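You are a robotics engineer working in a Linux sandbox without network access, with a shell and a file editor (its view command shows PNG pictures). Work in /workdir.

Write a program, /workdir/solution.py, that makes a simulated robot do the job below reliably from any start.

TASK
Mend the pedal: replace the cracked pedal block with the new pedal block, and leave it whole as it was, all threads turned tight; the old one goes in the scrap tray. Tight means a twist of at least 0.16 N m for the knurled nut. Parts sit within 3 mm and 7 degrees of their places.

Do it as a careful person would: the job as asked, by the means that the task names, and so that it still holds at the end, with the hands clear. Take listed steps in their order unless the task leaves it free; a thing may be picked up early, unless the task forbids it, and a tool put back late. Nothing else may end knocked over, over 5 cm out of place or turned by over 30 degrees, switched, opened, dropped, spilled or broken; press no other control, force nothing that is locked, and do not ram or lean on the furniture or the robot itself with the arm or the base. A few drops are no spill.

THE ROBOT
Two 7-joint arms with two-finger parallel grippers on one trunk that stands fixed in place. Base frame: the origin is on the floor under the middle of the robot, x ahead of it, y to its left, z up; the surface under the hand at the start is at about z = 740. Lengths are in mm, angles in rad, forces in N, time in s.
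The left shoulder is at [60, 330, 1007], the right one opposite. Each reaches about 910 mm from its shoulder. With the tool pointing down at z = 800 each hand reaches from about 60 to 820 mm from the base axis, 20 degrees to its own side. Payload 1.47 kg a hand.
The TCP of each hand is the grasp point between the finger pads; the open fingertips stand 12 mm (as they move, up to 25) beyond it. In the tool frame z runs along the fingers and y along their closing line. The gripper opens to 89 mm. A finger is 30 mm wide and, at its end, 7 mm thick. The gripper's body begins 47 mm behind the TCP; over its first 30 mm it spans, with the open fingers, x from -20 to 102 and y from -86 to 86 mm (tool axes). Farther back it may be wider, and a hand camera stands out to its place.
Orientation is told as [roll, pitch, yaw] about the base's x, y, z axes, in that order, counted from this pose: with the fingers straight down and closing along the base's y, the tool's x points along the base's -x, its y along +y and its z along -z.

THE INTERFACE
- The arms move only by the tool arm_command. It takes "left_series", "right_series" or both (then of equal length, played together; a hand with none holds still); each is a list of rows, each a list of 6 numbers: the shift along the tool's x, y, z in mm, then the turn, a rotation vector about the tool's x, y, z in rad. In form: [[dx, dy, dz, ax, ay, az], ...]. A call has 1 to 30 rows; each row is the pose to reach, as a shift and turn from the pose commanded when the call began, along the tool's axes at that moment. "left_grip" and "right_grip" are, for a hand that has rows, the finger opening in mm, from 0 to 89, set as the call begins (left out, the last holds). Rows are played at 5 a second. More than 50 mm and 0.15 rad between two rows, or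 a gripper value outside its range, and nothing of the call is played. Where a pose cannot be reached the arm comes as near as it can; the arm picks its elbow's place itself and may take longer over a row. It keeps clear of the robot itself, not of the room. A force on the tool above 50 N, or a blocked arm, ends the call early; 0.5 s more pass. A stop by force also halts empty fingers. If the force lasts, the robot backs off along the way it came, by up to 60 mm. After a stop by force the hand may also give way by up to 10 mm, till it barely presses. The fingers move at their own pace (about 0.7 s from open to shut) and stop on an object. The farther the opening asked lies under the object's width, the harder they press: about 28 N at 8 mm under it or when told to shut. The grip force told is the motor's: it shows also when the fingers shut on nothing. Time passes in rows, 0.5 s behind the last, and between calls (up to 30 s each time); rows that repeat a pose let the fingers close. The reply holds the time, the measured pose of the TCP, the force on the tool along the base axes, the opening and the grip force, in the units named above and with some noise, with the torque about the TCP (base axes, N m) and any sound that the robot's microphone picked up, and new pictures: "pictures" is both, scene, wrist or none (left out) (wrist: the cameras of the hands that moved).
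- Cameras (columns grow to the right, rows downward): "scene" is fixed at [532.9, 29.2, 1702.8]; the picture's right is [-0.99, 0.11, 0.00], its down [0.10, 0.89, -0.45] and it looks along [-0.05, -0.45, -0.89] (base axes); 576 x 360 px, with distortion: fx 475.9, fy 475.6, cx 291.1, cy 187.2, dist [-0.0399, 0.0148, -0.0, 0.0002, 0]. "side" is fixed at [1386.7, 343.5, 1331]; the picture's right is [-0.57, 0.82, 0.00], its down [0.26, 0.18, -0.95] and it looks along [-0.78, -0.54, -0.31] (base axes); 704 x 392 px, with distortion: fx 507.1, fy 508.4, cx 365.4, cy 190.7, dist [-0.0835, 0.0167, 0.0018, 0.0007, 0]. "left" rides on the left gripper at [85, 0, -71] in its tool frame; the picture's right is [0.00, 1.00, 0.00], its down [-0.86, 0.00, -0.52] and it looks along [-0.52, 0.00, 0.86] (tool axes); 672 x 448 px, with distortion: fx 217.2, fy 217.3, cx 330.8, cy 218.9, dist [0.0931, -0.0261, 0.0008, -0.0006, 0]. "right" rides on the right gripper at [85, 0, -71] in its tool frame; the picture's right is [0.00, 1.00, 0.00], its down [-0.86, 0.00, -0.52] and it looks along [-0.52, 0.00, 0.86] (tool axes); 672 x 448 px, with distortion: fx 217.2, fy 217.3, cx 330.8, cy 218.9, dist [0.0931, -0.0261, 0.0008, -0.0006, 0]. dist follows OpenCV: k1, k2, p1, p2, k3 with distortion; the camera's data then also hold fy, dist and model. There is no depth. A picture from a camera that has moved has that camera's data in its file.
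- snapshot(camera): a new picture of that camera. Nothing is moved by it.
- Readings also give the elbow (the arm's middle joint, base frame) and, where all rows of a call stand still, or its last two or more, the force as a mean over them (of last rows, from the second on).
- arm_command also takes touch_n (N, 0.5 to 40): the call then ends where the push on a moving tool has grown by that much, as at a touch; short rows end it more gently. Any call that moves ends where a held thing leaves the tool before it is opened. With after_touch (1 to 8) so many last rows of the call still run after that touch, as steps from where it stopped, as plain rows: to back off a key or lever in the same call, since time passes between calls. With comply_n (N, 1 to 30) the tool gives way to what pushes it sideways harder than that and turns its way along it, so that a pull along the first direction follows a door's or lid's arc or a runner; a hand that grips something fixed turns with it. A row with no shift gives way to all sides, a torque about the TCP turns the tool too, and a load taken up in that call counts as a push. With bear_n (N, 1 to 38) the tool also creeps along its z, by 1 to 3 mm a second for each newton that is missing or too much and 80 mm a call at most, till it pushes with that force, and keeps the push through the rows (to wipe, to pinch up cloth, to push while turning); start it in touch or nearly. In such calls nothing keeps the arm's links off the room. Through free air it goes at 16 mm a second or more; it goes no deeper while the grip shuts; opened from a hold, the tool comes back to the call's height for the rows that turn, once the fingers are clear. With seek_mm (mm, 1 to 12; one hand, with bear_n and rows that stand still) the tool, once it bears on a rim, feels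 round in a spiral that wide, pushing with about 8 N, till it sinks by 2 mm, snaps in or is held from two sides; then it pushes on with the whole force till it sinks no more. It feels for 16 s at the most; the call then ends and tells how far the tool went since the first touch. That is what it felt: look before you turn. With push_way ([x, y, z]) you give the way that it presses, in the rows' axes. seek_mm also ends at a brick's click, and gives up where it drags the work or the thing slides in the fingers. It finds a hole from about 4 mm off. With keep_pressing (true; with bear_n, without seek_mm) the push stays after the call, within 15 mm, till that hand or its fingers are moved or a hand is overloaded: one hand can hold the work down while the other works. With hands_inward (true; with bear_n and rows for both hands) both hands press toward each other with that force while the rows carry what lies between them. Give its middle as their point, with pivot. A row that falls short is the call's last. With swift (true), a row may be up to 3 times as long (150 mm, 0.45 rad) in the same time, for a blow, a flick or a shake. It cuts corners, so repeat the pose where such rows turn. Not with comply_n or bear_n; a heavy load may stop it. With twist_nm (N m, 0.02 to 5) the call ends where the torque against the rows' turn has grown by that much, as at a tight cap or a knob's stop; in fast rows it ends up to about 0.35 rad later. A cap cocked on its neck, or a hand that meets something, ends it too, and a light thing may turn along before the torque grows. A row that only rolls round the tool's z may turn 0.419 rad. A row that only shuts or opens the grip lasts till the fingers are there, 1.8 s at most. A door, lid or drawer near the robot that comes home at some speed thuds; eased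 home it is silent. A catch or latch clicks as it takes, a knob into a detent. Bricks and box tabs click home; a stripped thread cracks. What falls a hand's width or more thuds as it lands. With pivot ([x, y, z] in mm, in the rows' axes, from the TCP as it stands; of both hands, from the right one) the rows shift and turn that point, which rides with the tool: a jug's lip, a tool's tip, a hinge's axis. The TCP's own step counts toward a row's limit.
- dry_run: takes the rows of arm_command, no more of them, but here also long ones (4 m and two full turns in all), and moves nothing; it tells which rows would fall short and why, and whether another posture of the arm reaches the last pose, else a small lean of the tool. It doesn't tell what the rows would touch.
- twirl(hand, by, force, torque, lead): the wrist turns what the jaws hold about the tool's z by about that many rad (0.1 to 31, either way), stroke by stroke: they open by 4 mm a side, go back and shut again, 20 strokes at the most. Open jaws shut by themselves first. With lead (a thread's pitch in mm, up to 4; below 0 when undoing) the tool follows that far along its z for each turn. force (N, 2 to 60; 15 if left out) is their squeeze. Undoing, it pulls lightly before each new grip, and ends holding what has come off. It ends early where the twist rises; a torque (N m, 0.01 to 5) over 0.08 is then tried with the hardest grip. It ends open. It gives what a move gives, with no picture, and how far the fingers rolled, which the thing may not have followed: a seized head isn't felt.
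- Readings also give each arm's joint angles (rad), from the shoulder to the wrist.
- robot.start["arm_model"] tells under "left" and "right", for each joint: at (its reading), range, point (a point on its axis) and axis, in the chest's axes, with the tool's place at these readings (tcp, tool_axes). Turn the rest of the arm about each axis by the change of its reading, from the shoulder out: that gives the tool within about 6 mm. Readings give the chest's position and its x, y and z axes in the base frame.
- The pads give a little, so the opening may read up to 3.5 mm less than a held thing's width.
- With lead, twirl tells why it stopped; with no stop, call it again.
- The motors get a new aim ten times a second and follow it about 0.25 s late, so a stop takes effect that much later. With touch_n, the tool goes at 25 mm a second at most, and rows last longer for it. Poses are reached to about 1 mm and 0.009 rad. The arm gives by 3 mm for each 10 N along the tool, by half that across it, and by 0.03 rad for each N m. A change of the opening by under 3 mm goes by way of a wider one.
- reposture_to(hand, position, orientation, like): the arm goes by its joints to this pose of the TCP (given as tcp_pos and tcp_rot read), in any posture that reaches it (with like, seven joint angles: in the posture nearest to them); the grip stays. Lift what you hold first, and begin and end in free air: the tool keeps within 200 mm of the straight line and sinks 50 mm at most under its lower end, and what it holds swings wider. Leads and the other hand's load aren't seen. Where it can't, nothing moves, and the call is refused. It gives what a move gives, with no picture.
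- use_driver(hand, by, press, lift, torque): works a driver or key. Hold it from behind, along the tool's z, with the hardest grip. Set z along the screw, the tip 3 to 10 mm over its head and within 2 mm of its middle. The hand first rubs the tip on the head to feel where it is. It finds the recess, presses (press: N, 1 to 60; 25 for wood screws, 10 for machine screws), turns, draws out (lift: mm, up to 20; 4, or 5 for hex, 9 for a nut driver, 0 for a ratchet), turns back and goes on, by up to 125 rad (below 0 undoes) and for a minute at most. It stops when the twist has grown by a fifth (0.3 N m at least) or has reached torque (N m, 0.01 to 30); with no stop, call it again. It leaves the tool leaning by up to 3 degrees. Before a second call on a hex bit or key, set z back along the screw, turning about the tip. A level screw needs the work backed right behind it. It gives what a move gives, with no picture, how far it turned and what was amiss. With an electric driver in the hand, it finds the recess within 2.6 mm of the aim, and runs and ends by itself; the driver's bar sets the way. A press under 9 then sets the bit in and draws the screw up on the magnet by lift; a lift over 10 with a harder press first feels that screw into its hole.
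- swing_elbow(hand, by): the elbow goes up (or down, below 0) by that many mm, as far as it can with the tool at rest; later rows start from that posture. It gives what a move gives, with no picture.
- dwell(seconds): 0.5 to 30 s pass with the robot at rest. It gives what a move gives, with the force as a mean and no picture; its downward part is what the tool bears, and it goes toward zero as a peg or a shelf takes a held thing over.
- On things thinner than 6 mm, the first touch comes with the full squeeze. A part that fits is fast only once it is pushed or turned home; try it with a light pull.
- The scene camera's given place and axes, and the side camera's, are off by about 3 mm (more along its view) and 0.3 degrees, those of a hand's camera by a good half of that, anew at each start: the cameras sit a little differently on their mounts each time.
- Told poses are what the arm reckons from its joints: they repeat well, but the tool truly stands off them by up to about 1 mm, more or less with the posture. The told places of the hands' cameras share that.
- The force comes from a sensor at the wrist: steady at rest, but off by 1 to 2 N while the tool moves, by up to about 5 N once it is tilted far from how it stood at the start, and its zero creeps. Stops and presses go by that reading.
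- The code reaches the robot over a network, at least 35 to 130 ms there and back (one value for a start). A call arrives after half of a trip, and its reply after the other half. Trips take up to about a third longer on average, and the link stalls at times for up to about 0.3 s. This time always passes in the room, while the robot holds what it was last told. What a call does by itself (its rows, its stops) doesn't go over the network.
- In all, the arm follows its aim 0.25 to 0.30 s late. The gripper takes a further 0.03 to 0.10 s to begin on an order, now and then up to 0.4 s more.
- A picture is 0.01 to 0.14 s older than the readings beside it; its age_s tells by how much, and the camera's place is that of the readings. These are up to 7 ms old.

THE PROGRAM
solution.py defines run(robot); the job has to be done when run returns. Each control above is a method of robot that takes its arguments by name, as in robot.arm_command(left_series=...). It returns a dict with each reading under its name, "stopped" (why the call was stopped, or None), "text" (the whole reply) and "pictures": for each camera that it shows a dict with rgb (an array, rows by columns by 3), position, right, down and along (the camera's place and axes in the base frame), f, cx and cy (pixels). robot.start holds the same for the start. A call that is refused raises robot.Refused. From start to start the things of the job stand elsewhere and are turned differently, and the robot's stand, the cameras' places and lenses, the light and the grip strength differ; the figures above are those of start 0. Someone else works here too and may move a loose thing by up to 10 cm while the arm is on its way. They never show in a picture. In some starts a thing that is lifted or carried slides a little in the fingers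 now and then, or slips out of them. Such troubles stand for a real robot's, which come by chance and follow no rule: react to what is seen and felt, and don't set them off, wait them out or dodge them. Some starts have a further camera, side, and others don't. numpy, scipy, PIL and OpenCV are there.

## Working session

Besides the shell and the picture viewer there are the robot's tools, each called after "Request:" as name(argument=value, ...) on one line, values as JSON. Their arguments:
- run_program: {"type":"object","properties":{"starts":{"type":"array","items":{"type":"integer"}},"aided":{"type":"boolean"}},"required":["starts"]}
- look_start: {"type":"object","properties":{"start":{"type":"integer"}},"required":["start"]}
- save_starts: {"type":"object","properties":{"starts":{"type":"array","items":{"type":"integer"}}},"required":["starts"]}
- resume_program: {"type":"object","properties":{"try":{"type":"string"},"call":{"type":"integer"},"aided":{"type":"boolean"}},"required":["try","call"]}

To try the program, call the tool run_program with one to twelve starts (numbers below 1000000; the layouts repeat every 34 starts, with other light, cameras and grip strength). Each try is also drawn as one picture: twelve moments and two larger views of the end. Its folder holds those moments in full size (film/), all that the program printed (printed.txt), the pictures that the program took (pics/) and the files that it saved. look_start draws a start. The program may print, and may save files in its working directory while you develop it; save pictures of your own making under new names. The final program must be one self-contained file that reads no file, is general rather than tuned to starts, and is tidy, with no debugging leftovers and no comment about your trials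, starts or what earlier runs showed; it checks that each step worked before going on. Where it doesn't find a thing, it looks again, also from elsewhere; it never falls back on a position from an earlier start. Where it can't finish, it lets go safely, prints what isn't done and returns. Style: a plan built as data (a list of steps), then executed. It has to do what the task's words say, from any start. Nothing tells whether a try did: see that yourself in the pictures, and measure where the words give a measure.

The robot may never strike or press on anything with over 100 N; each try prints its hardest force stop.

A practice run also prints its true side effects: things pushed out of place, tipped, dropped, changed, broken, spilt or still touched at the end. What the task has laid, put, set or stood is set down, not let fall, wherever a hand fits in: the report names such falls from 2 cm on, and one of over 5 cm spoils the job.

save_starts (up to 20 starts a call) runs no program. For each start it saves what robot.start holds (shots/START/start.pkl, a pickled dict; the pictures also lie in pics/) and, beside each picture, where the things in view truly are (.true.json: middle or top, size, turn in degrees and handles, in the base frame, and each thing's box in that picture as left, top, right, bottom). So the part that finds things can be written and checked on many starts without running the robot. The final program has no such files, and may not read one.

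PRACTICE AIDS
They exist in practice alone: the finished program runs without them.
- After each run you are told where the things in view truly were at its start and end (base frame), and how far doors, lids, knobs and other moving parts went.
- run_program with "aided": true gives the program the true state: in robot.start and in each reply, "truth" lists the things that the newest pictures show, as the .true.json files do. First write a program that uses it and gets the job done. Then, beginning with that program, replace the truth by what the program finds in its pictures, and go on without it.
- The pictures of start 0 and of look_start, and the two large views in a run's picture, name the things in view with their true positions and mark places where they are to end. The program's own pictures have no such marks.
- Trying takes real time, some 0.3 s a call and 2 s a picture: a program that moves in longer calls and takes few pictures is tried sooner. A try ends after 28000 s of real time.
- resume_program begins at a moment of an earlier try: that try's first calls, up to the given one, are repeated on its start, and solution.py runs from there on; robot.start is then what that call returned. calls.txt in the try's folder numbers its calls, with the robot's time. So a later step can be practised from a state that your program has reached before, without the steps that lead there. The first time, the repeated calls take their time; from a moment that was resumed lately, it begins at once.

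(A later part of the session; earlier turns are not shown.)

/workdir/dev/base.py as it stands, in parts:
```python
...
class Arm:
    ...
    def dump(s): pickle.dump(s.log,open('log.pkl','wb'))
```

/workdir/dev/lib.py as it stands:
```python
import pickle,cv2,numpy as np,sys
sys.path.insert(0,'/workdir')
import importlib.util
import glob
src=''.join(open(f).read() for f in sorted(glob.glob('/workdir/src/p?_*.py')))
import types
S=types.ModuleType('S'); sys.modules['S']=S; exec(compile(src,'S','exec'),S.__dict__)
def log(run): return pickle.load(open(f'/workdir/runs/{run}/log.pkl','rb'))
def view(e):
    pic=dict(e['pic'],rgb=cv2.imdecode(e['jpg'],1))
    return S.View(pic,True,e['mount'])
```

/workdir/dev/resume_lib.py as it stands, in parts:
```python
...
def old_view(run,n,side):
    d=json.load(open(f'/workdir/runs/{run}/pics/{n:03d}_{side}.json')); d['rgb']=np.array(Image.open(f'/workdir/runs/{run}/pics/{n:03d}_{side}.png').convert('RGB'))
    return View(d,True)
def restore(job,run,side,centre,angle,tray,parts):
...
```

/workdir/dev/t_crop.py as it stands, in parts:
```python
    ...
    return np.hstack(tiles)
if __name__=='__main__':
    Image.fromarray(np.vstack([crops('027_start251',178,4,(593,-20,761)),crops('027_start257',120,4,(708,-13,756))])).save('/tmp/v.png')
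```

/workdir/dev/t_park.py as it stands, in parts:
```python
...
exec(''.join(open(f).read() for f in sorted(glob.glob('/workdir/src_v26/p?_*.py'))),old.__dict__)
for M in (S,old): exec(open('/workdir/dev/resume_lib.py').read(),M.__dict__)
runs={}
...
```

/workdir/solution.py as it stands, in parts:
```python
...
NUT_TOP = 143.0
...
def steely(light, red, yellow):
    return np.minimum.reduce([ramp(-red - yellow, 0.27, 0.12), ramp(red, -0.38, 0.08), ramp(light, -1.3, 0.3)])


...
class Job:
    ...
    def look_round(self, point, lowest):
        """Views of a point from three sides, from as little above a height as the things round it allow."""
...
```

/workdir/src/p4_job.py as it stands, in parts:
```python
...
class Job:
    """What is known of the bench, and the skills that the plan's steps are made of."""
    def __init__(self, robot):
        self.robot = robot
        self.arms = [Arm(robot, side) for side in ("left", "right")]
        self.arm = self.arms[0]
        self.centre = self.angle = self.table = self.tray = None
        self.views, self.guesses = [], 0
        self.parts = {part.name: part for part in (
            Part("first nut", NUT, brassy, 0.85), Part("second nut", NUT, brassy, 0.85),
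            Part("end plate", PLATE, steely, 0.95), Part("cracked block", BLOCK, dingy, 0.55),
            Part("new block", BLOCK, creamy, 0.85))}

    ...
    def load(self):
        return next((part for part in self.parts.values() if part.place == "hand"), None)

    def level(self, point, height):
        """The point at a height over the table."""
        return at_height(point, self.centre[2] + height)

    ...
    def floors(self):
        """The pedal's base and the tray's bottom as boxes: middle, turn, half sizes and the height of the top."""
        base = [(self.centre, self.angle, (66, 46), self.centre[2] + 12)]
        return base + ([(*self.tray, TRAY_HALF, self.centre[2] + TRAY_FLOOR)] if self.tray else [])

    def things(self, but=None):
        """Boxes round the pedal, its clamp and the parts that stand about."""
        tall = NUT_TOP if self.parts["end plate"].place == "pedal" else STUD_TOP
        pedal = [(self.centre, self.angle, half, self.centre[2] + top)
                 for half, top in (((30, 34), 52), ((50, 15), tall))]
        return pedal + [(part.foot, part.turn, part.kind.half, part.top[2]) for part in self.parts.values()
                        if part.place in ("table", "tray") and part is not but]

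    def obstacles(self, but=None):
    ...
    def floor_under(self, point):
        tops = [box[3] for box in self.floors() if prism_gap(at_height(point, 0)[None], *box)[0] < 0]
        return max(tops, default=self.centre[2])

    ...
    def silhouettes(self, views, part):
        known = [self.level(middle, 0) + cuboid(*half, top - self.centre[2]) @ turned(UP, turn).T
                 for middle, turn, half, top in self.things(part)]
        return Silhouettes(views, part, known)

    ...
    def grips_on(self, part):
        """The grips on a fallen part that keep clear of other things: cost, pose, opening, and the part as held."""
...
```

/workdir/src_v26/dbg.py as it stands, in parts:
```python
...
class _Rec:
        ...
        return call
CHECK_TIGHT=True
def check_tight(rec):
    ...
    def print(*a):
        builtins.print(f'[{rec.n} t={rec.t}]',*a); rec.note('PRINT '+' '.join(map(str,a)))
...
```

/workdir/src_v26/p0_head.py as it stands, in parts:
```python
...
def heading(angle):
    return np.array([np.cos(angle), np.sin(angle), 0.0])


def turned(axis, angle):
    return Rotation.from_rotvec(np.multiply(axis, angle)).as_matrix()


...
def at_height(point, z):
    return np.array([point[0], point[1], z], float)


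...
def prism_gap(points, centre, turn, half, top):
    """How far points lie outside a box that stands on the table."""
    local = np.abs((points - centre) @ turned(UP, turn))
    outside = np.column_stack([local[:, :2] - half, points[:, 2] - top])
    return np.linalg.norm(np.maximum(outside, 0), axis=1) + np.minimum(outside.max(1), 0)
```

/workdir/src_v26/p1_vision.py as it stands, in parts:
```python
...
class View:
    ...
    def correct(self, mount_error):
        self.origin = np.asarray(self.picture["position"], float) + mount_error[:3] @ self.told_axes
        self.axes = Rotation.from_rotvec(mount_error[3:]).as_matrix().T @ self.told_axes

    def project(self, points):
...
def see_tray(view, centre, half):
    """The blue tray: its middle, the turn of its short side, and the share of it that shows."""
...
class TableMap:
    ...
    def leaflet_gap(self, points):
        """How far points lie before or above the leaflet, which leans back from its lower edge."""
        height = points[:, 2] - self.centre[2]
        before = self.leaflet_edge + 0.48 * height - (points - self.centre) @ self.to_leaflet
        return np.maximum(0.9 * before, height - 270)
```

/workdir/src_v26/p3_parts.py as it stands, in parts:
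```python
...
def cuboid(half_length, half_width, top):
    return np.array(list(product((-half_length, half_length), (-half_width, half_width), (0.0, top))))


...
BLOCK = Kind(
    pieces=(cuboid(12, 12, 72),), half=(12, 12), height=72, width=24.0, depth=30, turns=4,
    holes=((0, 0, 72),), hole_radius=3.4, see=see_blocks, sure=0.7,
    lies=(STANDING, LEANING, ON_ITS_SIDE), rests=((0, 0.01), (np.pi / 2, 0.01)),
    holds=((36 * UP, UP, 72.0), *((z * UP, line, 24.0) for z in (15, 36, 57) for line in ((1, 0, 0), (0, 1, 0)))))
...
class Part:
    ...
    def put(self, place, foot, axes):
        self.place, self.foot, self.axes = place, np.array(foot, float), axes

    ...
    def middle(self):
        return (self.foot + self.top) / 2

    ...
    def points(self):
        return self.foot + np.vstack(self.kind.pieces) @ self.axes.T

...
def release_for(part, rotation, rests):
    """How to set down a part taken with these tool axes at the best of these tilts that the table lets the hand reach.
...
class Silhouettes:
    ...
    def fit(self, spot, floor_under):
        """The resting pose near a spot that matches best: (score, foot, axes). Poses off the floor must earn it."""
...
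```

View /tmp/v.png

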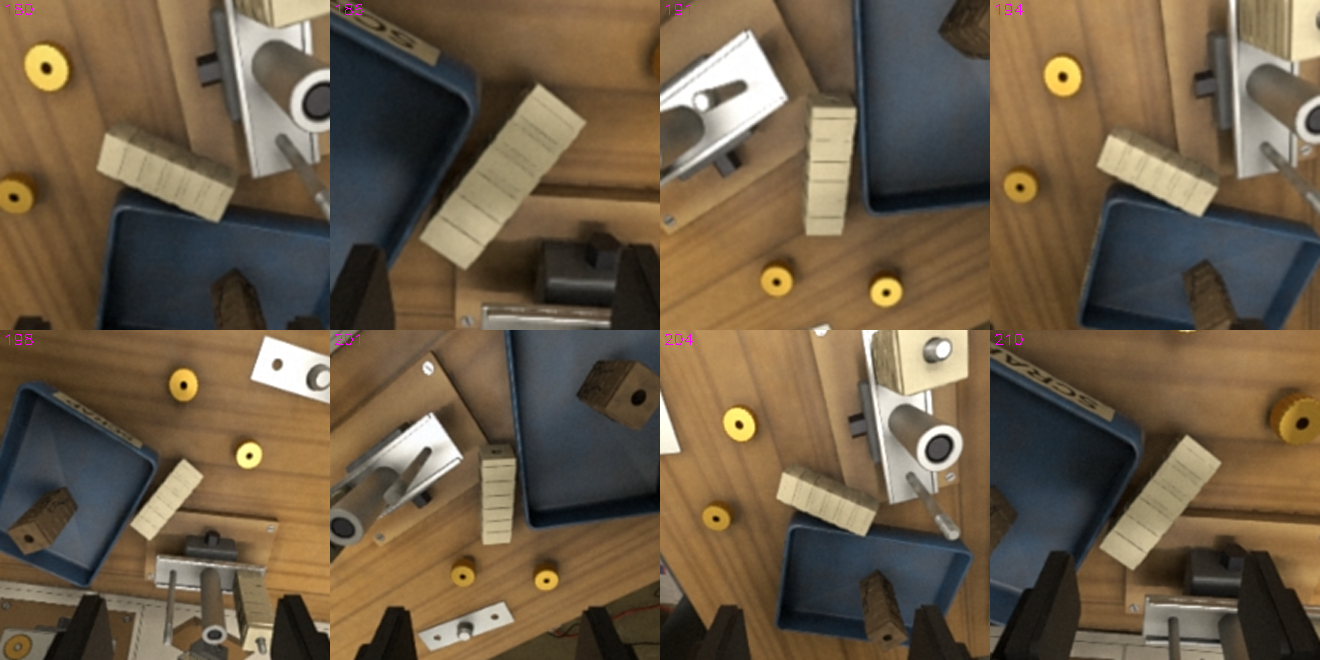

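```bash
cd /workdir/dev; cat > t_251.py <<'EOF'
from lib import *
exec(open('/workdir/dev/resume_lib.py').read(),S.__dict__)
import time
from PIL import Image
class R:
    start=pickle.load(open('/workdir/shots/13/start.pkl','rb')); Refused=Exception
j=S.Job(R()); run='027_start251'
S.restore(j,run,'right',(665,-28,740),np.radians(45),(539,-91,-160),{'first nut':('table',(606,57,740)),'second nut':('table',(533,46,740)),'end plate':('table',(594,128,740)),'new block':('lost',(593,-20,740)),'cracked block':('tray',(539,-103,744))})
part=j.parts['new block']; last=part.foot
vs=[S.old_view(run,n,'right') for n in (201,204,210)]
for v in vs: v.correct(j.arm.mount_error); print(S.see_tray(v,j.centre,330))
far=j.silhouettes(vs,part)
s,f,a=far.fit(last,j.floor_under)
g=S.replace(part,foot=f,axes=a); print(s,f.round(),g.top.round(),g.middle.round(),a.round(2))
t=time.time(); G=sorted(j.grips_on(g),key=lambda x:x[0]); print(len(G),time.time()-t)
for c,pose,o,held in G[:10]: print(round(c),pose[0].round(),pose[1][:,2].round(2),pose[1][:,1].round(2),o,S.release_for(held,pose[1],S.BLOCK.rests)[0])
pickle.dump((f,a),open('/tmp/fa251.pkl','wb'))
ims=[]
for v in vs:
    im=cv2.resize(v.picture['rgb'],None,fx=3,fy=3,interpolation=cv2.INTER_CUBIC)
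    for mid,turn,half,top in j.obstacles(part):
        P=j.level(mid,0)+S.cuboid(*half,top-740)@S.turned(S.UP,turn).T
        cv2.polylines(im,[cv2.convexHull(np.int32(v.project(P[1::2])*3+1))],True,(255,0,255),1)
    cv2.polylines(im,[cv2.convexHull(np.int32(v.project(g.points)*3+1))],True,(0,255,0),1)
    c=np.int32(v.project(g.middle)*3); im=cv2.copyMakeBorder(im,220,220,220,220,0); ims.append(im[c[1]:c[1]+440,c[0]:c[0]+440])
Image.fromarray(np.hstack(ims)).save('/tmp/v.png')
EOF
python t_251.py
```

```text
(array([537.02519136, -88.52908601, 740.        ]), np.float64(0.35150329402006225), 0.424480676651001)
(array([540.02519136, -94.52908601, 740.        ]), np.float64(0.4203979466937103), 0.6221855282783508)
(array([537.02519136, -94.52908601, 740.        ]), np.float64(0.28780661232982274), 0.7474040985107422)
1.2894902229309082 [587.  12. 751.] [600. -51. 783.] [594. -19. 767.] [[ 0.09  0.98  0.18]
 [-0.44  0.2  -0.87]
 [-0.89  0.    0.45]]
0 3.341855525970459
```

View /tmp/v.png

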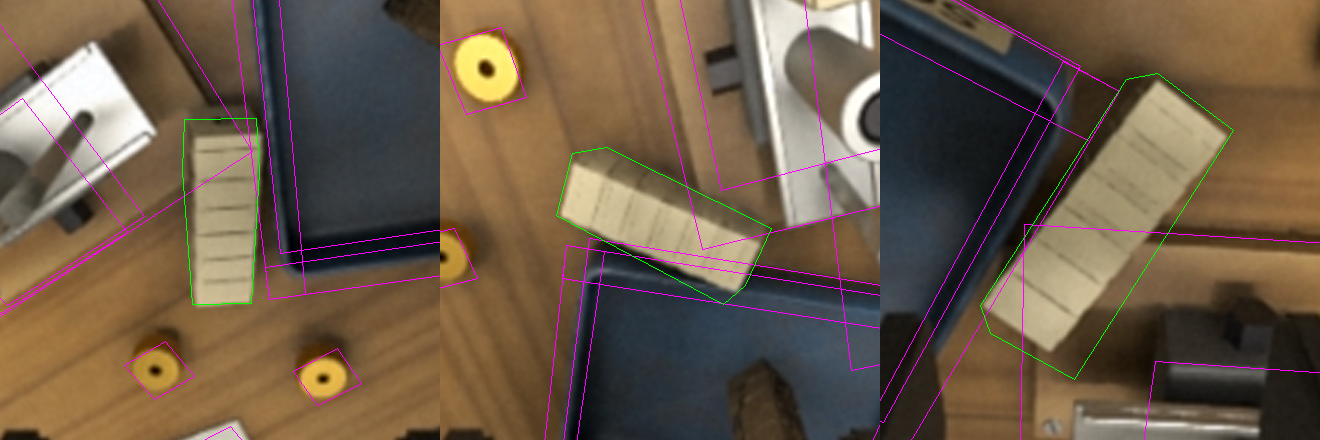

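```bash
cd /workdir; for d in runs/02[2-7]_start*; do if grep -q "left the fingers\|Not done" $d/printed.txt; then echo "$(basename $d): $(cut -c1-95 $d/printed.txt | sed 's/The pedal is mended.*/OK/; s/Not done.*/FAIL/' | uniq -c | sed 's/^ *1 //' | tr '\n' '|' | cut -c1-520)"; fi; done; cat dev/drop2.py
```

```text
022_start204:       2 put on the end plate: the end plate has left the fingers|OK|
022_start215: take off the first nut: the first nut has left the fingers|take off the end plate: the end plate has left the fingers|OK|
023_start217: take off the first nut: the first nut has left the fingers|take off the end plate: the end plate has left the fingers|screw on the first nut: the first nut has left the fingers|OK|
023_start219: put on the end plate: the end plate has left the fingers|OK|
023_start223:       6 put on the new block: the new block doesn't keep its place|FAIL|
023_start226:       4 take off the second nut: the second nut has left the fingers|OK|
024_start228:       2 screw on the second nut: the second nut has left the fingers|OK|
024_start229: put on the new block: the new block stands where the hand can't take it as usual|put on the new block: the hand has no way to the new block|      4 put on the new block: the new block is nowhere to be seen|FAIL|
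024_start230: screw on the second nut: the second nut has left the fingers|screw on the second nut: the fingers missed the second nut|      4 screw on the second nut: the second nut is nowhere to be seen|FAIL|
024_start231: screw on the second nut: the second nut has left the fingers|screw on the first nut: the first nut has left the fingers|OK|
024_start232: take off the second nut: the second nut has left the fingers|take off the end plate: the end plate has left the fingers|OK|
024_start234: put on the new block: the new block has left the fingers|OK|
025_start230: [23 t=435.4] FOUND second nut fallen tilt 90 ('knurled', 90, [0, -1, 0])|[36 t=460.9] stand it up: the second nut has left the fingers|[63 t=500.6] FOUND second nut fallen tilt 90 ('knurled', 90, [0, 1, 0])|[110 t=578.8] FOUND second nut fallen tilt 90 ('knurled', 90, [0, 0, 0])|[157 t=659.2] FOUND second nut table tilt 0 ('knurled', 0, [0, 0, 0])|[157 t=659.2] {'first nut': ('table', array([487., 103., 740.])), 'second nut': ('table', array|
026_start239: screw on the second nut: the second nut has left the fingers|OK|
026_start241: take off the end plate: the end plate has left the fingers|put on the new block: the new block has left the fingers|screw on the first nut: the first nut has left the fingers|screw on the first nut: the fingers missed the first nut|screw on the first nut: the first nut is nowhere to be seen|screw on the first nut: the first nut isn't seen standing anywhere|screw on the first nut: the first nut is nowhere to be seen|screw on the first nut: the first nut isn't seen standing anywhere|FAIL|
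026_start246: screw on the second nut: the second nut has left the fingers|OK|
027_start251: put on the new block: the new block has left the fingers|      5 put on the new block: the hand has no way to the new block|FAIL|
027_start254: put on the new block: the new block has left the fingers|OK|
027_start255:       2 put on the end plate: the end plate has left the fingers|OK|
027_start257: take off the end plate: the end plate has left the fingers|      4 take off the end plate: the arm was stopped: stopped in row 4 (left hand): the force on the too|take off the end plate: the fingers missed the end plate|FAIL|
027_start259: put on the end plate: the end plate has left the fingers|screw on the second nut: the second nut has left the fingers|OK|


# ======== development only: deliberate drops, to try the recovery ========
_travel=Job.travel
DROPPED=set(); TUMBLE=0.6
def _dropping_travel(job,point,rotation,grip=None,height=0.0):
    part,arm=job.load,job.arm
    if part and part.name not in DROPPED:
        DROPPED.add(part.name)
        rng=np.random.default_rng(int(job.centre[0]*100)+len(part.name)+ord(part.name[0]))
        job.rise()
        if rng.random()<TUMBLE:
            spot,yaw=job.free_spot(part)
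            _travel(job,*job.pose_for(part,spot,yaw)); base=arm.aim_rotation
            for _ in range(200):
                axis=base[:,0]*rng.choice([-1,1]) if part.kind is PLATE else heading(rng.uniform(0,6.3))
                rot=turned(axis,rng.uniform(0.8,1.05) if part.kind is not BLOCK else 0.6)@base
                p=spot-at_height(rot@part.middle,(part.points@rot[2]).min())+rng.uniform(*{18:(35,60),15:(45,80),72:(10,20)}[part.kind.height])*UP
                if job.clearance(p+hand_points(40)@rot.T)>15 and (p+hand_points(40)@rot.T)[:,2].min()>spot[2]+10 and arm.slack(p,rot)>10:
                    arm.move(at_height(p,arm.aim[2]),rot); arm.move(p,rot,step=15); break
            arm.grip(part.kind.width+25); print('TUMBLE',part.name)
        else:
            p=at_height(arm.position+rng.uniform(0.4,1.0)*(point-arm.position),job.travel_height())
            if part.name=='new block': p=at_height(arm.position+rng.uniform(0,0.5)*(point-arm.position),job.travel_height())
            rot=turned(heading(rng.uniform(0,6.3)),rng.uniform(0.03,0.25))@arm.aim_rotation
            arm.move(p,rot); arm.grip(part.kind.width+4); print('DROP',part.name)
        part.put('lost',job.level(arm.position,0),STANDING)
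        raise Setback('dropped')
    _travel(job,point,rotation,grip,height)
Job.travel=_dropping_travel
GONE=set()
_attempt=attempt
def attempt(job,step):
    if step.arguments and step.arguments[0] in GONE: return True
    if 'screw on' in step.what and GONE or 'tighten' in step.what or 'check the' in step.what: return True
    ok=_attempt(job,step)
    if not ok and step.arguments:
        GONE.add(step.arguments[0]); _attempt(job,LET_GO); print('GONE',step.what); return True
    return ok
ATTEMPTS=4
```

```bash
cd /workdir; cat src/p1_vision.py
```

```text
# ---------------------------------------------------------------- pictures

LIGHT, RED, YELLOW = 0, 1, 2


class View:
    """A picture with its camera. Its layers are log brightness and two log colour ratios, all counted from wood."""

    def __init__(self, picture, on_hand=False, mount_error=np.zeros(6)):
        self.picture = picture
        self.told_axes = np.array([picture["right"], picture["down"], picture["along"]], float)
        self.correct(mount_error)
        rgb = cv2.GaussianBlur(np.asarray(picture["rgb"], np.float32), (0, 0), 0.5) + 4.0
        logs = np.log(rgb)
        layers = np.dstack([np.log(rgb.mean(2)), logs[..., 0] - logs[..., 1], logs[..., 1] - logs[..., 2]])
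        if on_hand:
            layers = layers[:int(0.86 * len(layers))]
        self.layers = layers - self.wood_colour(layers)

    @staticmethod
    def wood_colour(layers):
        pixels = layers[::3, ::3].reshape(-1, 3)
        brown = pixels[(np.abs(pixels[:, RED] - 0.28) < 0.16) & (np.abs(pixels[:, YELLOW] - 0.5) < 0.22)]
        if len(brown) < 50:
            return np.float32([np.median(pixels[:, LIGHT]), 0.26, 0.48])
        return np.median(brown[brown[:, LIGHT] > np.percentile(brown[:, LIGHT], 85) - 0.4], axis=0)

    def correct(self, mount_error):
        self.origin = np.asarray(self.picture["position"], float) + mount_error[:3] @ self.told_axes
        self.axes = Rotation.from_rotvec(mount_error[3:]).as_matrix().T @ self.told_axes

    def project(self, points):
        pic = self.picture
        local = (np.asarray(points, float) - self.origin) @ self.axes.T
        depth = np.maximum(local[..., 2], 1e-3)
        x, y = local[..., 0] / depth, local[..., 1] / depth
        k1, k2, p1, p2, k3 = pic.get("dist", np.zeros(5))
        beyond = x * x + y * y > 3.6
        x, y = np.where(beyond, 0.0, x), np.where(beyond, 0.0, y)
        r2 = x * x + y * y
        gain = 1 + r2 * (k1 + r2 * (k2 + r2 * k3))
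        column = pic["f"] * (x * gain + 2 * p1 * x * y + p2 * (r2 + 2 * x * x)) + pic["cx"]
        row = pic.get("fy", pic["f"]) * (y * gain + p1 * (r2 + 2 * y * y) + 2 * p2 * x * y) + pic["cy"]
        return np.where(beyond[..., None], -100.0, np.stack([column, row], -1))

    def behind(self, point, z):
        """Where the line of sight through a point meets a height."""
        return self.origin + (point - self.origin) * (z - self.origin[2]) / (point[2] - self.origin[2])

    def sample(self, points):
        """The layers where these points show; black where they lie outside the picture."""
        pixels = self.project(points)
        where = pixels.reshape(-1, 2)[:, ::-1].T
        values = [ndimage.map_coordinates(self.layers[..., k], where, order=1, cval=blank)
                  for k, blank in enumerate((-3.0, -0.2, -0.4))]
        return np.stack(values, -1).reshape(pixels.shape[:-1] + (3,))


def grid(centre, half, step, axes=np.eye(3)):
    """Points of a square round centre, in the plane of the first two of the axes."""
    ticks = np.arange(-round(half / step), round(half / step) + 1) * step
    a, b = np.meshgrid(ticks, ticks)
    return centre + a[..., None] * axes[:, 0] + b[..., None] * axes[:, 1]


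def ring_mean(layer, inner, outer, step):
    radius = np.linalg.norm(grid(np.zeros(3), outer + step, step), axis=-1)
    kernel = np.clip((outer - radius) / step + 0.5, 0, 1)
    if inner:
        kernel -= np.clip((inner - radius) / step + 0.5, 0, 1)
    return cv2.filter2D(layer, -1, np.float32(kernel / kernel.sum()), borderType=cv2.BORDER_REPLICATE)


def shifted(layer, offset, step):
    """The layer as read at an offset from each cell."""
    matrix = np.float32([[1, 0, -offset[0] / step], [0, 1, -offset[1] / step]])
    return cv2.warpAffine(layer, matrix, layer.shape[::-1], borderMode=cv2.BORDER_REPLICATE)


def peaks(score, spacing, count, floor):
    tops = np.argwhere((score == ndimage.maximum_filter(score, int(spacing) | 1)) & (score > floor))
    return sorted(map(tuple, tops), key=lambda cell: -score[cell])[:count]


def find_bore(view, centre, radius, search, axes=np.eye(3)):
    """The middle of the dark hole near centre, in the plane of the axes, and its contrast."""
    step = 0.25
    points = grid(centre, search + radius + 4, step, axes)
    light = view.sample(points)[..., LIGHT]
    contrast = ring_mean(light, radius + 0.4, radius + 3, step) - ring_mean(light, 1.0, radius - 0.4, step)
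    contrast[np.linalg.norm(points - centre, axis=-1) > search] = -9
    best = np.unravel_index(contrast.argmax(), contrast.shape)
    weight = np.maximum(contrast - 0.9 * contrast[best], 0) + 1e-9 * (contrast == contrast[best])
    weight[np.linalg.norm(points - points[best], axis=-1) > 2] = 0
    return np.tensordot(weight, points, 2) / weight.sum(), float(contrast[best])


def pedal_candidates(views, centre, half, step):
    """Places and directions of two brass nuts with steel between them, best first, with their scores."""
    points = grid(at_height(centre, TABLE + NUT_TOP - 2), half, step)
    maps = []
    for view in views:
        layers = view.sample(points)
        light, yellow = layers[..., LIGHT], layers[..., YELLOW]
        bore = ring_mean(light, 5, 9, step) - ring_mean(light, 0, 3, step)
        brass = np.minimum(ring_mean(yellow, 3, 9, step), 0.45) + np.clip(bore, -0.1, 0.35)
        maps.append((brass, np.maximum(ring_mean(yellow, 0, 6, step), -0.45)))
    angles = np.radians(np.arange(0, 180, 5))
    scores = np.zeros((len(angles),) + points.shape[:2], np.float32)
    for score, angle in zip(scores, angles):
        along = heading(angle)
        for brass, tint in maps:
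            nuts = np.minimum(shifted(brass, ROD_OFFSET * along, step), shifted(brass, -ROD_OFFSET * along, step))
            between = np.maximum.reduce([tint, shifted(tint, 10 * along, step), shifted(tint, -10 * along, step)])
            score += np.maximum(nuts - between - 0.15, 0) * (nuts > -0.15)
    best = scores.max(0)
    return [(at_height(points[cell], TABLE), angles[scores[:, cell[0], cell[1]].argmax()], float(best[cell]))
            for cell in peaks(best, 60 / step, 3, 0.15)]


def fit_pedal(sightings, centre, angle, top):
    """The pedal's middle and direction and the hand camera's mounting error, from its views of both nuts' bores."""
    seen = [(view, view.project(bores)) for view, bores in sightings]
    usual_error = np.array([1.2, 1.2, 2.0, 0.002, 0.002, 0.002])

    def misfit(x):
        bores = at_height(x, top) + np.outer([-1, 1], ROD_OFFSET * heading(x[2]))
        errors = [x[3:]]
        for view, pixels in seen:
            view.correct(x[3:] * usual_error)
            errors.append((view.project(bores) - pixels).ravel() / 0.5)
        return np.concatenate(errors)

    fit = least_squares(misfit, np.r_[centre[:2], angle, np.zeros(6)], loss="soft_l1", diff_step=1e-5)
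    return fit.x[:2], fit.x[2], fit.x[3:] * usual_error, float(np.abs(fit.fun[6:]).max() * 0.5)


def holes(view, centre, half, radius, floor=0.25):
    """Dark holes with an even, brighter rim in the level plane round centre."""
    step = 1.0
    points = grid(centre, half, step)
    light = view.sample(points)[..., LIGHT]
    soft = ring_mean(light, 0, 1.5, step)
    rim = np.minimum.reduce([shifted(soft, (radius + 3) * heading(a), step) for a in np.arange(8) * np.pi / 4])
    contrast = rim - ring_mean(light, 0, radius - 1, step)
    return [find_bore(view, points[cell], radius, 1.5)[0] for cell in peaks(contrast, 9, 25, floor)]


def circle(centre, radius, count=24):
    return centre + radius * np.array([heading(a) for a in np.arange(count) * 2 * np.pi / count])


def unlike(a, b):
    """How far two colours lie apart."""
    return np.linalg.norm((a - b) * [1.0, 3.0, 2.0], axis=-1)


def is_brass(colour):
    """Brass is yellower than wood, and still yellow where it glares."""
    return colour[..., YELLOW] - 1.6 * np.minimum(colour[..., RED], 0) * (colour[..., LIGHT] > 0.2) > 0.17


def is_pale(colour):
    return (colour[..., RED] < -0.09) & (colour[..., YELLOW] < -0.12) & (colour[..., RED] > -0.38)


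def is_wood(colour):
    light, red, yellow = np.moveaxis(colour, -1, 0)
    return (np.abs(red) < 0.07) & (np.abs(yellow) < 0.14) & (light > np.where(red > -0.03, -0.7, -0.4))


def blueness(colour):
    return np.clip((-colour[..., RED] - colour[..., YELLOW] - 0.85) / 0.15, 0, 1)


def hole_pairs(view, centre, half, radius):
    found = holes(view, centre, half, radius)
    return [(a, b) for i, a in enumerate(found) for b in found[:i] if abs(apart(a, b) - 2 * ROD_OFFSET) < 3]


def see_pedal(view, centre, half):
    """The bores of the two nuts on the pedal, or None."""
    for a, b in hole_pairs(view, centre, half, 3.0):
        tints = [np.median(view.sample(circle(bore, 7)), axis=0)[YELLOW] for bore in (a, b)]
        between = np.median(view.sample(circle((a + b) / 2, 5)), axis=0)
        if is_pale(between) and min(tints) > between[YELLOW] - 0.05 and max(tints) > between[YELLOW] + 0.2:
            return np.array([a, b])
    return None


def outline_fit(view, centre, half_sizes, angles):
    """For each turn of a level rectangle: the contrast across each of its sides, and how uneven it is inside."""
    along = np.stack([np.cos(angles), np.sin(angles), 0 * angles], -1)[:, None]
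    across = np.cross(UP, along)
    spread = np.linspace(-0.8, 0.8, 9)[:, None]
    a, b = half_sizes
    sides = [(along, a, across * b), (-along, a, across * b), (across, b, along * a), (-across, b, along * a)]
    inner, outer = (np.stack([view.sample(centre + out * (reach + gap) + spread * run) for out, reach, run in sides], 1)
                    for gap in (-1.5, 1.5))
    usual = np.median(inner, axis=(1, 2), keepdims=True)
    return np.minimum(unlike(inner, outer), 0.8).mean(-1), unlike(inner, usual).mean((1, 2))


def best_angle(angles, scores, period):
    """The middle of the peak of a score over turns."""
    top = scores.argmax()
    offsets = wrap(angles - angles[top], period)
    weight = np.maximum(scores - scores[top] + 0.25 * np.ptp(scores), 1e-9) * (np.abs(offsets) < 0.3)
    return angles[top] + (weight * offsets).sum() / weight.sum()


def see_blocks(view, centre, half):
    """Standing cream blocks, by their square top with its bore: (middle of the top, turn, score)."""
    found = []
    angles = np.radians(np.arange(0.0, 90.0, 2.0))
    plates = see_plates(view, view.behind(centre, centre[2] - 69), 1.4 * half + 50)
    for bore in holes(view, centre, half, 3.4):
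        behind = view.behind(bore, centre[2] - 69)[None]
        if any(score > 0.55 and prism_gap(behind, *plate, (49, 14), np.inf)[0] < 2 for *plate, score in plates):
            continue
        if is_pale(np.median(view.sample(circle(bore, 8)), axis=0)):
            edges, uneven = outline_fit(view, bore, (12, 12), angles)
            scores = edges.mean(1) - uneven
            top = scores.argmax()
            squareness = scores[top] - scores[(top + len(angles) // 2) % len(angles)]
            score = min(scores[top] + np.sort(edges[top])[1], 2.5 * squareness)
            found.append((bore, best_angle(angles, scores, np.pi / 2), score))
    return found


def see_nuts(view, centre, half):
    """Upright brass nuts, by their round top with its bore, which stays yellow when the top glares."""
    found = []
    for bore in holes(view, centre, half, 3.0):
        core, inner, outer = (view.sample(circle(bore, radius)) for radius in (1.0, 8.5, 13.5))
        glares = np.median(inner[:, LIGHT]) > 0.1 and np.median(core[:, YELLOW]) > 0.4
        if glares or is_brass(inner).mean() > 0.8:
            found.append((bore, 0.0, np.minimum(unlike(inner, outer), 0.8).mean()))
    return found


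def see_plates(view, centre, half):
    """End plates that lie flat, by their two holes and their outline."""
    found = []
    for a, b in hole_pairs(view, centre, half, 3.8):
        if all(is_pale(np.median(view.sample(circle(hole, 8)), axis=0)) for hole in (a, b)):
            angle = np.arctan2(b[1] - a[1], b[0] - a[0])
            edges, _ = outline_fit(view, (a + b) / 2, (49, 14), np.array([angle]))
            found.append(((a + b) / 2, angle, edges.mean()))
    return found


def best_rectangle(evidence, half_sizes, step):
    """The cell and turn of the rectangle with the highest mean evidence inside, and that mean."""
    offsets = grid(np.zeros(3), np.hypot(*half_sizes) + step, step)
    angles = np.radians(np.arange(0.0, 180.0, 5.0))
    means = []
    for angle in angles:
        inside = np.clip((half_sizes - np.abs(offsets @ turned(UP, angle))[..., :2]) / step + 0.5, 0, 1).prod(-1)
        means.append(cv2.filter2D(np.float32(evidence), -1, np.float32(inside / inside.sum()),
                                  borderType=cv2.BORDER_CONSTANT))
    means = np.array(means)
    scores = means.max((1, 2))
    best = means[scores.argmax()]
    labels, _ = ndimage.label(best >= best.max() - 0.01)
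    plateau = np.argwhere(labels == labels.flat[best.argmax()])
    return tuple(np.round(plateau.mean(0)).astype(int)), best_angle(angles, scores, np.pi), float(best.max())


def see_tray(view, centre, half):
    """The blue tray: its middle, the turn of its short side, and the share of it that shows."""
    step = 3.0
    points = grid(at_height(centre, centre[2] + 0.6 * TRAY_RIM), half + 90, step)
    colours = view.sample(points)
    cell, angle, share = best_rectangle(blueness(colours) - is_wood(colours), TRAY_HALF, step)
    return at_height(points[cell], centre[2]), angle, share


class TableMap:
    """Where the table shows bare wood round the pedal, and where the leaflet's lower edge runs."""

    STEP = 4.0

    def __init__(self, views, centre):
        self.centre = centre
        self.points = grid(centre, 400, self.STEP)
        colours = np.array([view.sample(self.points) for view in views])
        wood = is_wood(colours).sum(0) > 0.4 * (colours[..., LIGHT] > -1.3).sum(0)
        wood = ndimage.binary_opening(ndimage.binary_closing(wood), iterations=2)
        self.room = ndimage.distance_transform_edt(np.pad(wood, 1))[1:-1, 1:-1] * self.STEP
        pale = (is_pale(colours) & (colours[..., LIGHT] > -0.6) & (colours[..., YELLOW] > -0.45)).any(0)
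        paper = self.points[ndimage.binary_opening(pale & ~wood, iterations=4)] - centre
        self.to_leaflet, self.leaflet_edge = np.zeros(3), 999.0
        if len(paper) > 300:
            self.fit_leaflet(self.points[wood] - centre, np.median(paper, axis=0))

    def fit_leaflet(self, wood, paper):
        """Takes the line at which the wood ends most sharply on the paper's side."""
        edges, best = np.arange(48.0, 300.0, 2.0), 0
        for angle in np.arctan2(paper[1], paper[0]) + np.radians(np.arange(-50, 51, 2)):
            normal = heading(angle)
            depths = np.sort(wood[np.abs(wood @ np.cross(UP, normal)) < 200] @ normal)
            before, at, after = (np.searchsorted(depths, edges + shift) for shift in (-14, 0, 14))
            drop = (at - before) - (after - at)
            if drop.max() > best:
                best, self.to_leaflet, self.leaflet_edge = drop.max(), normal, edges[drop.argmax()]

    def bare(self, points):
        """The radius of bare table round each point."""
        cells = (np.reshape(points, (-1, 3))[:, 1::-1] - self.points[0, 0, 1::-1]) / self.STEP
        return ndimage.map_coordinates(self.room, cells.T, order=1)

    def rule_out(self, point):
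        self.room = np.minimum(self.room, np.linalg.norm((self.points - point)[..., :2], axis=-1) - 20)

    def leaflet_gap(self, points):
        """How far points lie before or above the leaflet, which leans back from its lower edge."""
        height = points[:, 2] - self.centre[2]
        before = self.leaflet_edge + 0.48 * height - (points - self.centre) @ self.to_leaflet
        return np.maximum(0.9 * before, height - 270)
```

```bash
cd /workdir/dev; cat > t_noway.py <<'EOF'
from lib import *
exec(open('/workdir/dev/resume_lib.py').read(),S.__dict__)
import time
from PIL import Image
class R:
    start=pickle.load(open('/workdir/shots/13/start.pkl','rb')); Refused=Exception
def make():
    j=S.Job(R()); run='027_start251'
    S.restore(j,run,'right',(665,-28,740),np.radians(45),(537,-93,-160),{'first nut':('table',(606,57,740)),'second nut':('table',(533,46,740)),'end plate':('table',(594,128,740)),'new block':('pedal',None),'cracked block':('tray',(539,-103,744))})
    return j
def dense(p):
    P=p.points; n=len(P); I=np.array([(a,b) for a in range(n) for b in range(a)])
    return np.vstack([P[I[:,0]]*s+P[I[:,1]]*(1-s) for s in (0,.25,.5,.75,1)])
def samples(j,name,count,seed=0):
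    rng=np.random.default_rng(seed); part=j.parts[name]; out=[]
    while len(out)<count:
        lie=part.kind.lies[rng.choice({'first nut':[0,1,1,2,2,3],'end plate':[0,1,1,2],'new block':[2]}[name])]
        a=S.turned(S.UP,rng.uniform(0,6.3))@lie; mid=j.centre+rng.uniform(20,130)*S.heading(rng.uniform(0,6.3))
        g=S.replace(part,foot=np.zeros(3),axes=a); g.foot=S.at_height(mid-g.middle,j.floor_under(mid)-g.points[:,2].min()+0.1)
        P=dense(g); boxes=j.floors()+[(j.centre,j.angle,(17,27),790),(j.centre,j.angle,(3,3),873)]+j.things(part)[2:]+[(m,t,(1.5,h[1]-7),z) for m,t,h,z in j.obstacles()[-4:]]
        if min(S.prism_gap(P,*b).min() for b in boxes)<0 or j.table.leaflet_gap(P).min()<0: continue
        out.append(g)
    return out
def has_way(j,part,g):
    keep=part.place; part.put('fallen',g.foot,g.axes)
    ok=any(S.release_for(held,pose[1],part.kind.rests)[1] is not None for _,pose,_,held in j.grips_on(part))
    part.place=keep; return ok
if __name__=='__main__':
    for name in sys.argv[2:]:
        j=make(); t=time.time(); part=j.parts[name]; bad=[]; G=samples(j,name,int(sys.argv[1]))
        for g in G:
            if not has_way(j,part,g): bad.append(g)
        Rj=S.turned(S.UP,j.angle)
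        print(name,len(bad),'of',len(G),round(time.time()-t),'s; leaflet side',(j.table.to_leaflet@Rj).round(1),'tray',((j.tray[0]-j.centre)@Rj).round())
        print('  ',[(*((g.middle-j.centre)@Rj).round().astype(int).tolist(),round(np.degrees(np.arccos(g.axes[2,2].clip(-1,1))))) for g in bad])
        pickle.dump([(g.foot,g.axes) for g in bad],open(f'/tmp/bad_{name[-3:]}.pkl','wb'))
EOF
(python t_noway.py 100 'new block' 'end plate' > /tmp/a.txt &  python t_noway.py 100 'first nut' > /tmp/b.txt; wait); cat /tmp/a.txt /tmp/b.txt
```

```text
new block 69 of 100 93 s; leaflet side [-0. -1.  0.] tray [-137.   45.    0.]
   [(55, -38, 24, 90), (44, -44, 24, 90), (63, 4, 24, 90), (-45, 0, 24, 90), (41, -20, 24, 90), (41, -9, 24, 90), (105, -40, 12, 90), (36, 33, 24, 90), (45, 0, 24, 90), (112, 15, 12, 90), (58, -17, 24, 90), (51, 20, 24, 90), (47, 5, 24, 90), (58, -24, 24, 90), (121, 2, 12, 90), (112, -44, 12, 90), (113, -27, 12, 90), (46, -46, 24, 90), (113, 11, 12, 90), (115, -28, 12, 90), (-9, 69, 12, 90), (58, -34, 24, 90), (120, 30, 12, 90), (-25, -37, 24, 90), (47, 10, 24, 90), (61, 16, 24, 90), (-63, 0, 24, 90), (109, -30, 12, 90), (18, -44, 24, 90), (-15, 39, 24, 90), (-41, 36, 24, 90), (-45, -8, 24, 90), (38, 6, 24, 90), (-63, -38, 24, 90), (58, 41, 24, 90), (-42, 45, 24, 90), (112, -36, 12, 90), (77, 53, 12, 90), (-22, 39, 24, 90), (108, -1, 12, 90), (-58, 90, 16, 90), (-43, -36, 24, 90), (54, 11, 24, 90), (38, -24, 24, 90), (-25, -32, 24, 90), (107, 39, 12, 90), (-125, -17, 16, 90), (-19, -42, 24, 90), (113, -12, 12, 90), (60, 16, 24, 90), (119, 19, 12, 90), (59, -34, 24, 90), (123, -10, 12, 90), (110, 8, 12, 90), (43, -18, 24, 90), (7, 74, 12, 90), (-65, 30, 24, 90), (62, -7, 24, 90), (-60, 6, 24, 90), (-41, 31, 24, 90), (114, -47, 12, 90), (-39, -21, 24, 90),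 (-55, -27, 24, 90), (48, -22, 24, 90), (106, 18, 12, 90), (14, -40, 24, 90), (109, 10, 12, 90), (45, -10, 24, 90), (-59, -21, 24, 90)]
end plate 69 of 100 37 s; leaflet side [-0. -1.  0.] tray [-137.   45.    0.]
   [(55, -38, 23, 121), (41, -20, 20, 180), (41, -9, 23, 121), (60, -7, 23, 121), (57, 46, 23, 121), (36, 33, 20, 0), (124, 2, 11, 121), (-16, -38, 23, 121), (112, -44, 11, 121), (46, -46, 23, 121), (113, 11, 11, 121), (121, -23, 8, 180), (-38, 9, 20, 180), (-41, 36, 20, 0), (85, 3, 11, 121), (69, -63, 11, 121), (62, -2, 23, 121), (-42, 45, 20, 180), (-22, 39, 23, 121), (59, 19, 20, 180), (114, 6, 11, 121), (-47, 18, 23, 121), (107, -24, 11, 121), (-53, 18, 20, 0), (-25, -32, 20, 0), (113, -12, 11, 121), (47, -40, 23, 121), (85, 13, 11, 121), (62, -7, 20, 0), (-37, -19, 20, 0), (123, -34, 11, 121), (45, -10, 23, 121), (-55, -16, 23, 121), (46, -31, 23, 121), (-6, 43, 20, 0), (38, 5, 23, 121), (97, 15, 11, 121), (120, -5, 8, 0), (-38, -27, 20, 0), (48, -23, 23, 121), (42, -11, 23, 121), (-59, -25, 20, 0), (52, -21, 23, 121), (46, -1, 23, 121), (64, -16, 23, 121), (127, -11, 11, 121), (-56, 5, 20, 180), (-1, 42, 20, 0), (-31, 44, 20, 0), (103, -6, 8, 180), (57, -26, 20, 180), (52, -46, 20, 0), (49, 33, 23, 121), (-31, -22, 23, 121), (117, -30, 8, 180), (-36, 12, 23, 121), (115, 7, 8, 180), (64, 44, 20, 0), (129, -12, 8, 180), (127, 12, 11, 121), (79, -18, 11, 121), (-61, -35, 23, 121), (-37, 20, 20, 0), (96, -2, 8, 0), (57, 15, 23, 121), (-39, -14, 20, 0), (109, 8, 11, 121), (-18, 41, 23, 121), (84, 4, 11, 121)]
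first nut 71 of 100 93 s; leaflet side [-0. -1.  0.] tray [-137.   45.    0.]
   [(-120, 12, 15, 90), (96, -62, 11, 90), (-100, 56, 15, 90), (55, -38, 23, 90), (7, -63, 11, 90), (86, -22, 11, 90), (56, 9, 23, 90), (41, -20, 21, 180), (41, -9, 24, 49), (84, 43, 11, 90), (60, -7, 23, 90), (34, -59, 11, 90), (106, -62, 12, 49), (36, 33, 21, 0), (-22, -62, 9, 0), (105, -59, 11, 90), (40, -41, 23, 90), (2, -40, 21, 180), (95, 26, 11, 90), (-39, -13, 21, 0), (1, -63, 12, 49), (-47, -29, 21, 180), (105, -21, 9, 0), (112, -44, 12, 49), (-16, 58, 11, 90), (46, -46, 24, 49), (113, 11, 11, 90), (-4, 39, 23, 90), (46, 21, 23, 90), (-53, 63, 9, 0), (-32, 27, 23, 90), (-41, 18, 24, 49), (-82, -55, 11, 90), (-45, -30, 21, 180), (-14, -44, 24, 49), (121, -23, 9, 180), (38, -41, 24, 49), (-38, 9, 21, 180), (37, 61, 11, 90), (-86, -43, 11, 90), (-58, 18, 24, 49), (61, 16, 23, 90), (105, -55, 11, 90), (-80, 5, 12, 49), (-58, 22, 24, 49), (109, -30, 11, 90), (-50, 16, 23, 90), (-46, -31, 24, 49), (33, 17, 24, 49), (-41, 36, 21, 0), (98, 15, 11, 90), (38, 6, 23, 90), (5, 44, 21, 0), (-84, -22, 12, 49), (85, 3, 11, 90), (69, -63, 11, 90), (62, -2, 24, 49), (-35, -15, 24, 49), (103, -5, 9, 180), (98, 41, 12, 49), (-42, 45, 21, 180), (-5, -39, 23, 90), (120, -41, 9, 0), (-42, 13, 21, 180), (-38, -28, 23, 90), (35, -8, 23, 90), (-89, 77, 13, 0), (-22, 39, 23, 90), (-34, -37, 24, 49), (15, -39, 21, 180), (-90, 65, 16, 49)]
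```

```bash
cd /workdir; rm -rf src_v27; cp -r src src_v27; cat >> dev/resume_lib.py <<'EOF'
def resumed_job(robot,layout):
    st=dict(robot.start); ref=pickle.load(open(f'/workdir/shots/{layout}/start.pkl','rb'))
    for k in ('arm_model','chest position','chest axes'): st.setdefault(k,ref[k])
    robot.start.update(st)
    return Job(robot)
EOF
cat > dev/resume257.py <<'EOF'
def run(robot):
    job=resumed_job(robot,19)
    restore(job,'027_start257','left',(629,7,740),np.radians(45),(447,-37,-110),{'first nut':('table',(725,187,740)),'second nut':('table',(714,126,740)),'end plate':('lost',(629,7,740)),'new block':('table',(615,155,740)),'cracked block':('pedal',None)})
    job.look_round(job.centre,NUT_TOP+48)
    job.look_round(job.centre,220)
EOF
cat src/p?_*.py dev/resume_lib.py dev/resume257.py src/dbg.py | sed 's/^CHECK_TIGHT=True/CHECK_TIGHT=False/' > solution.py
```

```text
(no output)
```

Request:
resume_program(try="027_start257", call=90, aided=true)

```text
start 257: the program ran to its end; ended at 221 s after 18 calls; force stops 0; side effects: none; picture: runs/029_start257/film.png
truly, at the start (base frame, mm): pedal block middle [653.0, 30.0, 826.0], turned -135.0 degrees; pedal block middle [615.0, 155.0, 776.0], turned -48.0 degrees; pedal barrel middle [629.0, 7.0, 825.0], turned -135.0 degrees; pedal end plate middle [629.0, 7.0, 870.0], turned -135.0 degrees; knurled nut middle [653.0, 30.0, 874.0], turned -135.0 degrees; knurled nut middle [606.0, -16.0, 874.0], turned -135.0 degrees; cracked pedal block middle [606.0, -16.0, 826.0], turned -135.0 degrees; scrap tray top [447.0, -37.0, 744.0], turned -110.0 degrees; scrap tray middle [447.0, -37.0, 755.0], turned -110.0 degrees
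truly, at the end (base frame, mm): pedal block middle [653.0, 30.0, 826.0], turned -135.0 degrees; pedal block middle [615.0, 155.0, 776.0], turned -48.0 degrees; pedal barrel middle [629.0, 7.0, 825.0], turned -135.0 degrees; pedal end plate middle [613.0, -9.0, 879.0], turned -137.0 degrees; knurled nut middle [714.0, 126.0, 749.0], turned -68.0 degrees; knurled nut middle [725.0, 187.0, 749.0], turned 18.0 degrees; cracked pedal block middle [606.0, -16.0, 826.0], turned -135.0 degrees; scrap tray top [447.0, -37.0, 744.0], turned -110.0 degrees; leaflet middle [777.0, -86.0, 873.0], turned -138.0 degrees; scrap tray middle [447.0, -37.0, 755.0], turned -110.0 degrees; rubber pad middle [847.0, 239.0, 755.0], turned -135.0 degrees; saddle washer middle [803.0, 284.0, 758.0], turned -135.0 degrees; nose spacer middle [936.0, 150.0, 771.0], turned -135.0 degrees; saddle wing nut middle [758.0, 328.0, 760.0], turned -45.0 degrees; rubber pad middle [892.0, 284.0, 755.0], turned -135.0 degrees; spring cup middle [937.0, 240.0, 754.0], turned -135.0 degrees
```

Request:
resume_program(try="027_start257", call=114, aided=true)

```text
start 257: the program ran to its end; ended at 244 s after 18 calls; force stops 0; side effects: none; picture: runs/030_start257/film.png
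truly, at the start (base frame, mm): pedal block middle [653.0, 30.0, 826.0], turned -135.0 degrees; pedal block middle [615.0, 155.0, 776.0], turned -48.0 degrees; pedal barrel middle [629.0, 7.0, 825.0], turned -135.0 degrees; pedal end plate middle [629.0, 7.0, 870.0], turned -135.0 degrees; knurled nut middle [653.0, 30.0, 874.0], turned -135.0 degrees; knurled nut middle [606.0, -16.0, 874.0], turned -135.0 degrees; cracked pedal block middle [606.0, -16.0, 826.0], turned -135.0 degrees; scrap tray top [447.0, -37.0, 744.0], turned -110.0 degrees; scrap tray middle [447.0, -37.0, 755.0], turned -110.0 degrees
truly, at the end (base frame, mm): pedal block middle [653.0, 30.0, 826.0], turned -134.0 degrees; pedal block middle [615.0, 155.0, 776.0], turned -48.0 degrees; pedal barrel middle [629.0, 7.0, 825.0], turned -135.0 degrees; pedal end plate middle [708.0, -13.0, 756.0], turned 42.0 degrees; knurled nut middle [714.0, 126.0, 749.0], turned -68.0 degrees; knurled nut middle [725.0, 187.0, 749.0], turned 18.0 degrees; cracked pedal block middle [606.0, -16.0, 826.0], turned -135.0 degrees; scrap tray top [447.0, -37.0, 744.0], turned -110.0 degrees; leaflet middle [777.0, -86.0, 873.0], turned -138.0 degrees; scrap tray middle [447.0, -37.0, 755.0], turned -110.0 degrees; rubber pad middle [847.0, 239.0, 755.0], turned -135.0 degrees; saddle washer middle [803.0, 284.0, 758.0], turned -135.0 degrees; nose spacer middle [936.0, 150.0, 771.0], turned -135.0 degrees; saddle wing nut middle [758.0, 328.0, 760.0], turned -45.0 degrees; rubber pad middle [892.0, 284.0, 755.0], turned -135.0 degrees; spring cup middle [937.0, 240.0, 754.0], turned -135.0 degrees
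```

```bash
cd /workdir; cp final_v27.py solution.py; cd dev; cat > t_top.py <<'EOF'
from lib import *
from PIL import Image
rows=[]
for run in ('029_start257','030_start257'):
    L=log(run); tiles=[];m=[]
    for e in L[:3]:
        v=view(e); c=v.project(np.array([629,7,865.])).astype(int); r=100
        f=lambda im:cv2.resize(cv2.copyMakeBorder(im,r,r+70,r,r,0)[c[1]:c[1]+2*r,c[0]:c[0]+2*r],(220,220))
        tiles.append(f(v.picture['rgb'])); t=S.steely(*np.moveaxis(v.layers,-1,0)); m.append(f(np.dstack([np.uint8(127+127*t)]*3)))
    rows.append(np.hstack(tiles+m))
    print([t for t in L[0]['truth'] if 'plate' in t['name']])
Image.fromarray(np.vstack(rows)).save('/tmp/v.png')
EOF
python t_top.py
```

```text
[{'name': 'pedal end plate', 'centre': [613.0, -9.0, 879.0], 'size': [98.0, 28.0, 16.0], 'yaw': -137.0, 'tilt': 11, 'foot_top_z': [862.0, 896.0]}]
[{'name': 'pedal end plate', 'centre': [708.0, -13.0, 756.0], 'size': [98.0, 28.0, 16.0], 'yaw': 42.0, 'tilt': 58, 'foot_top_z': [740.0, 772.0]}]
```

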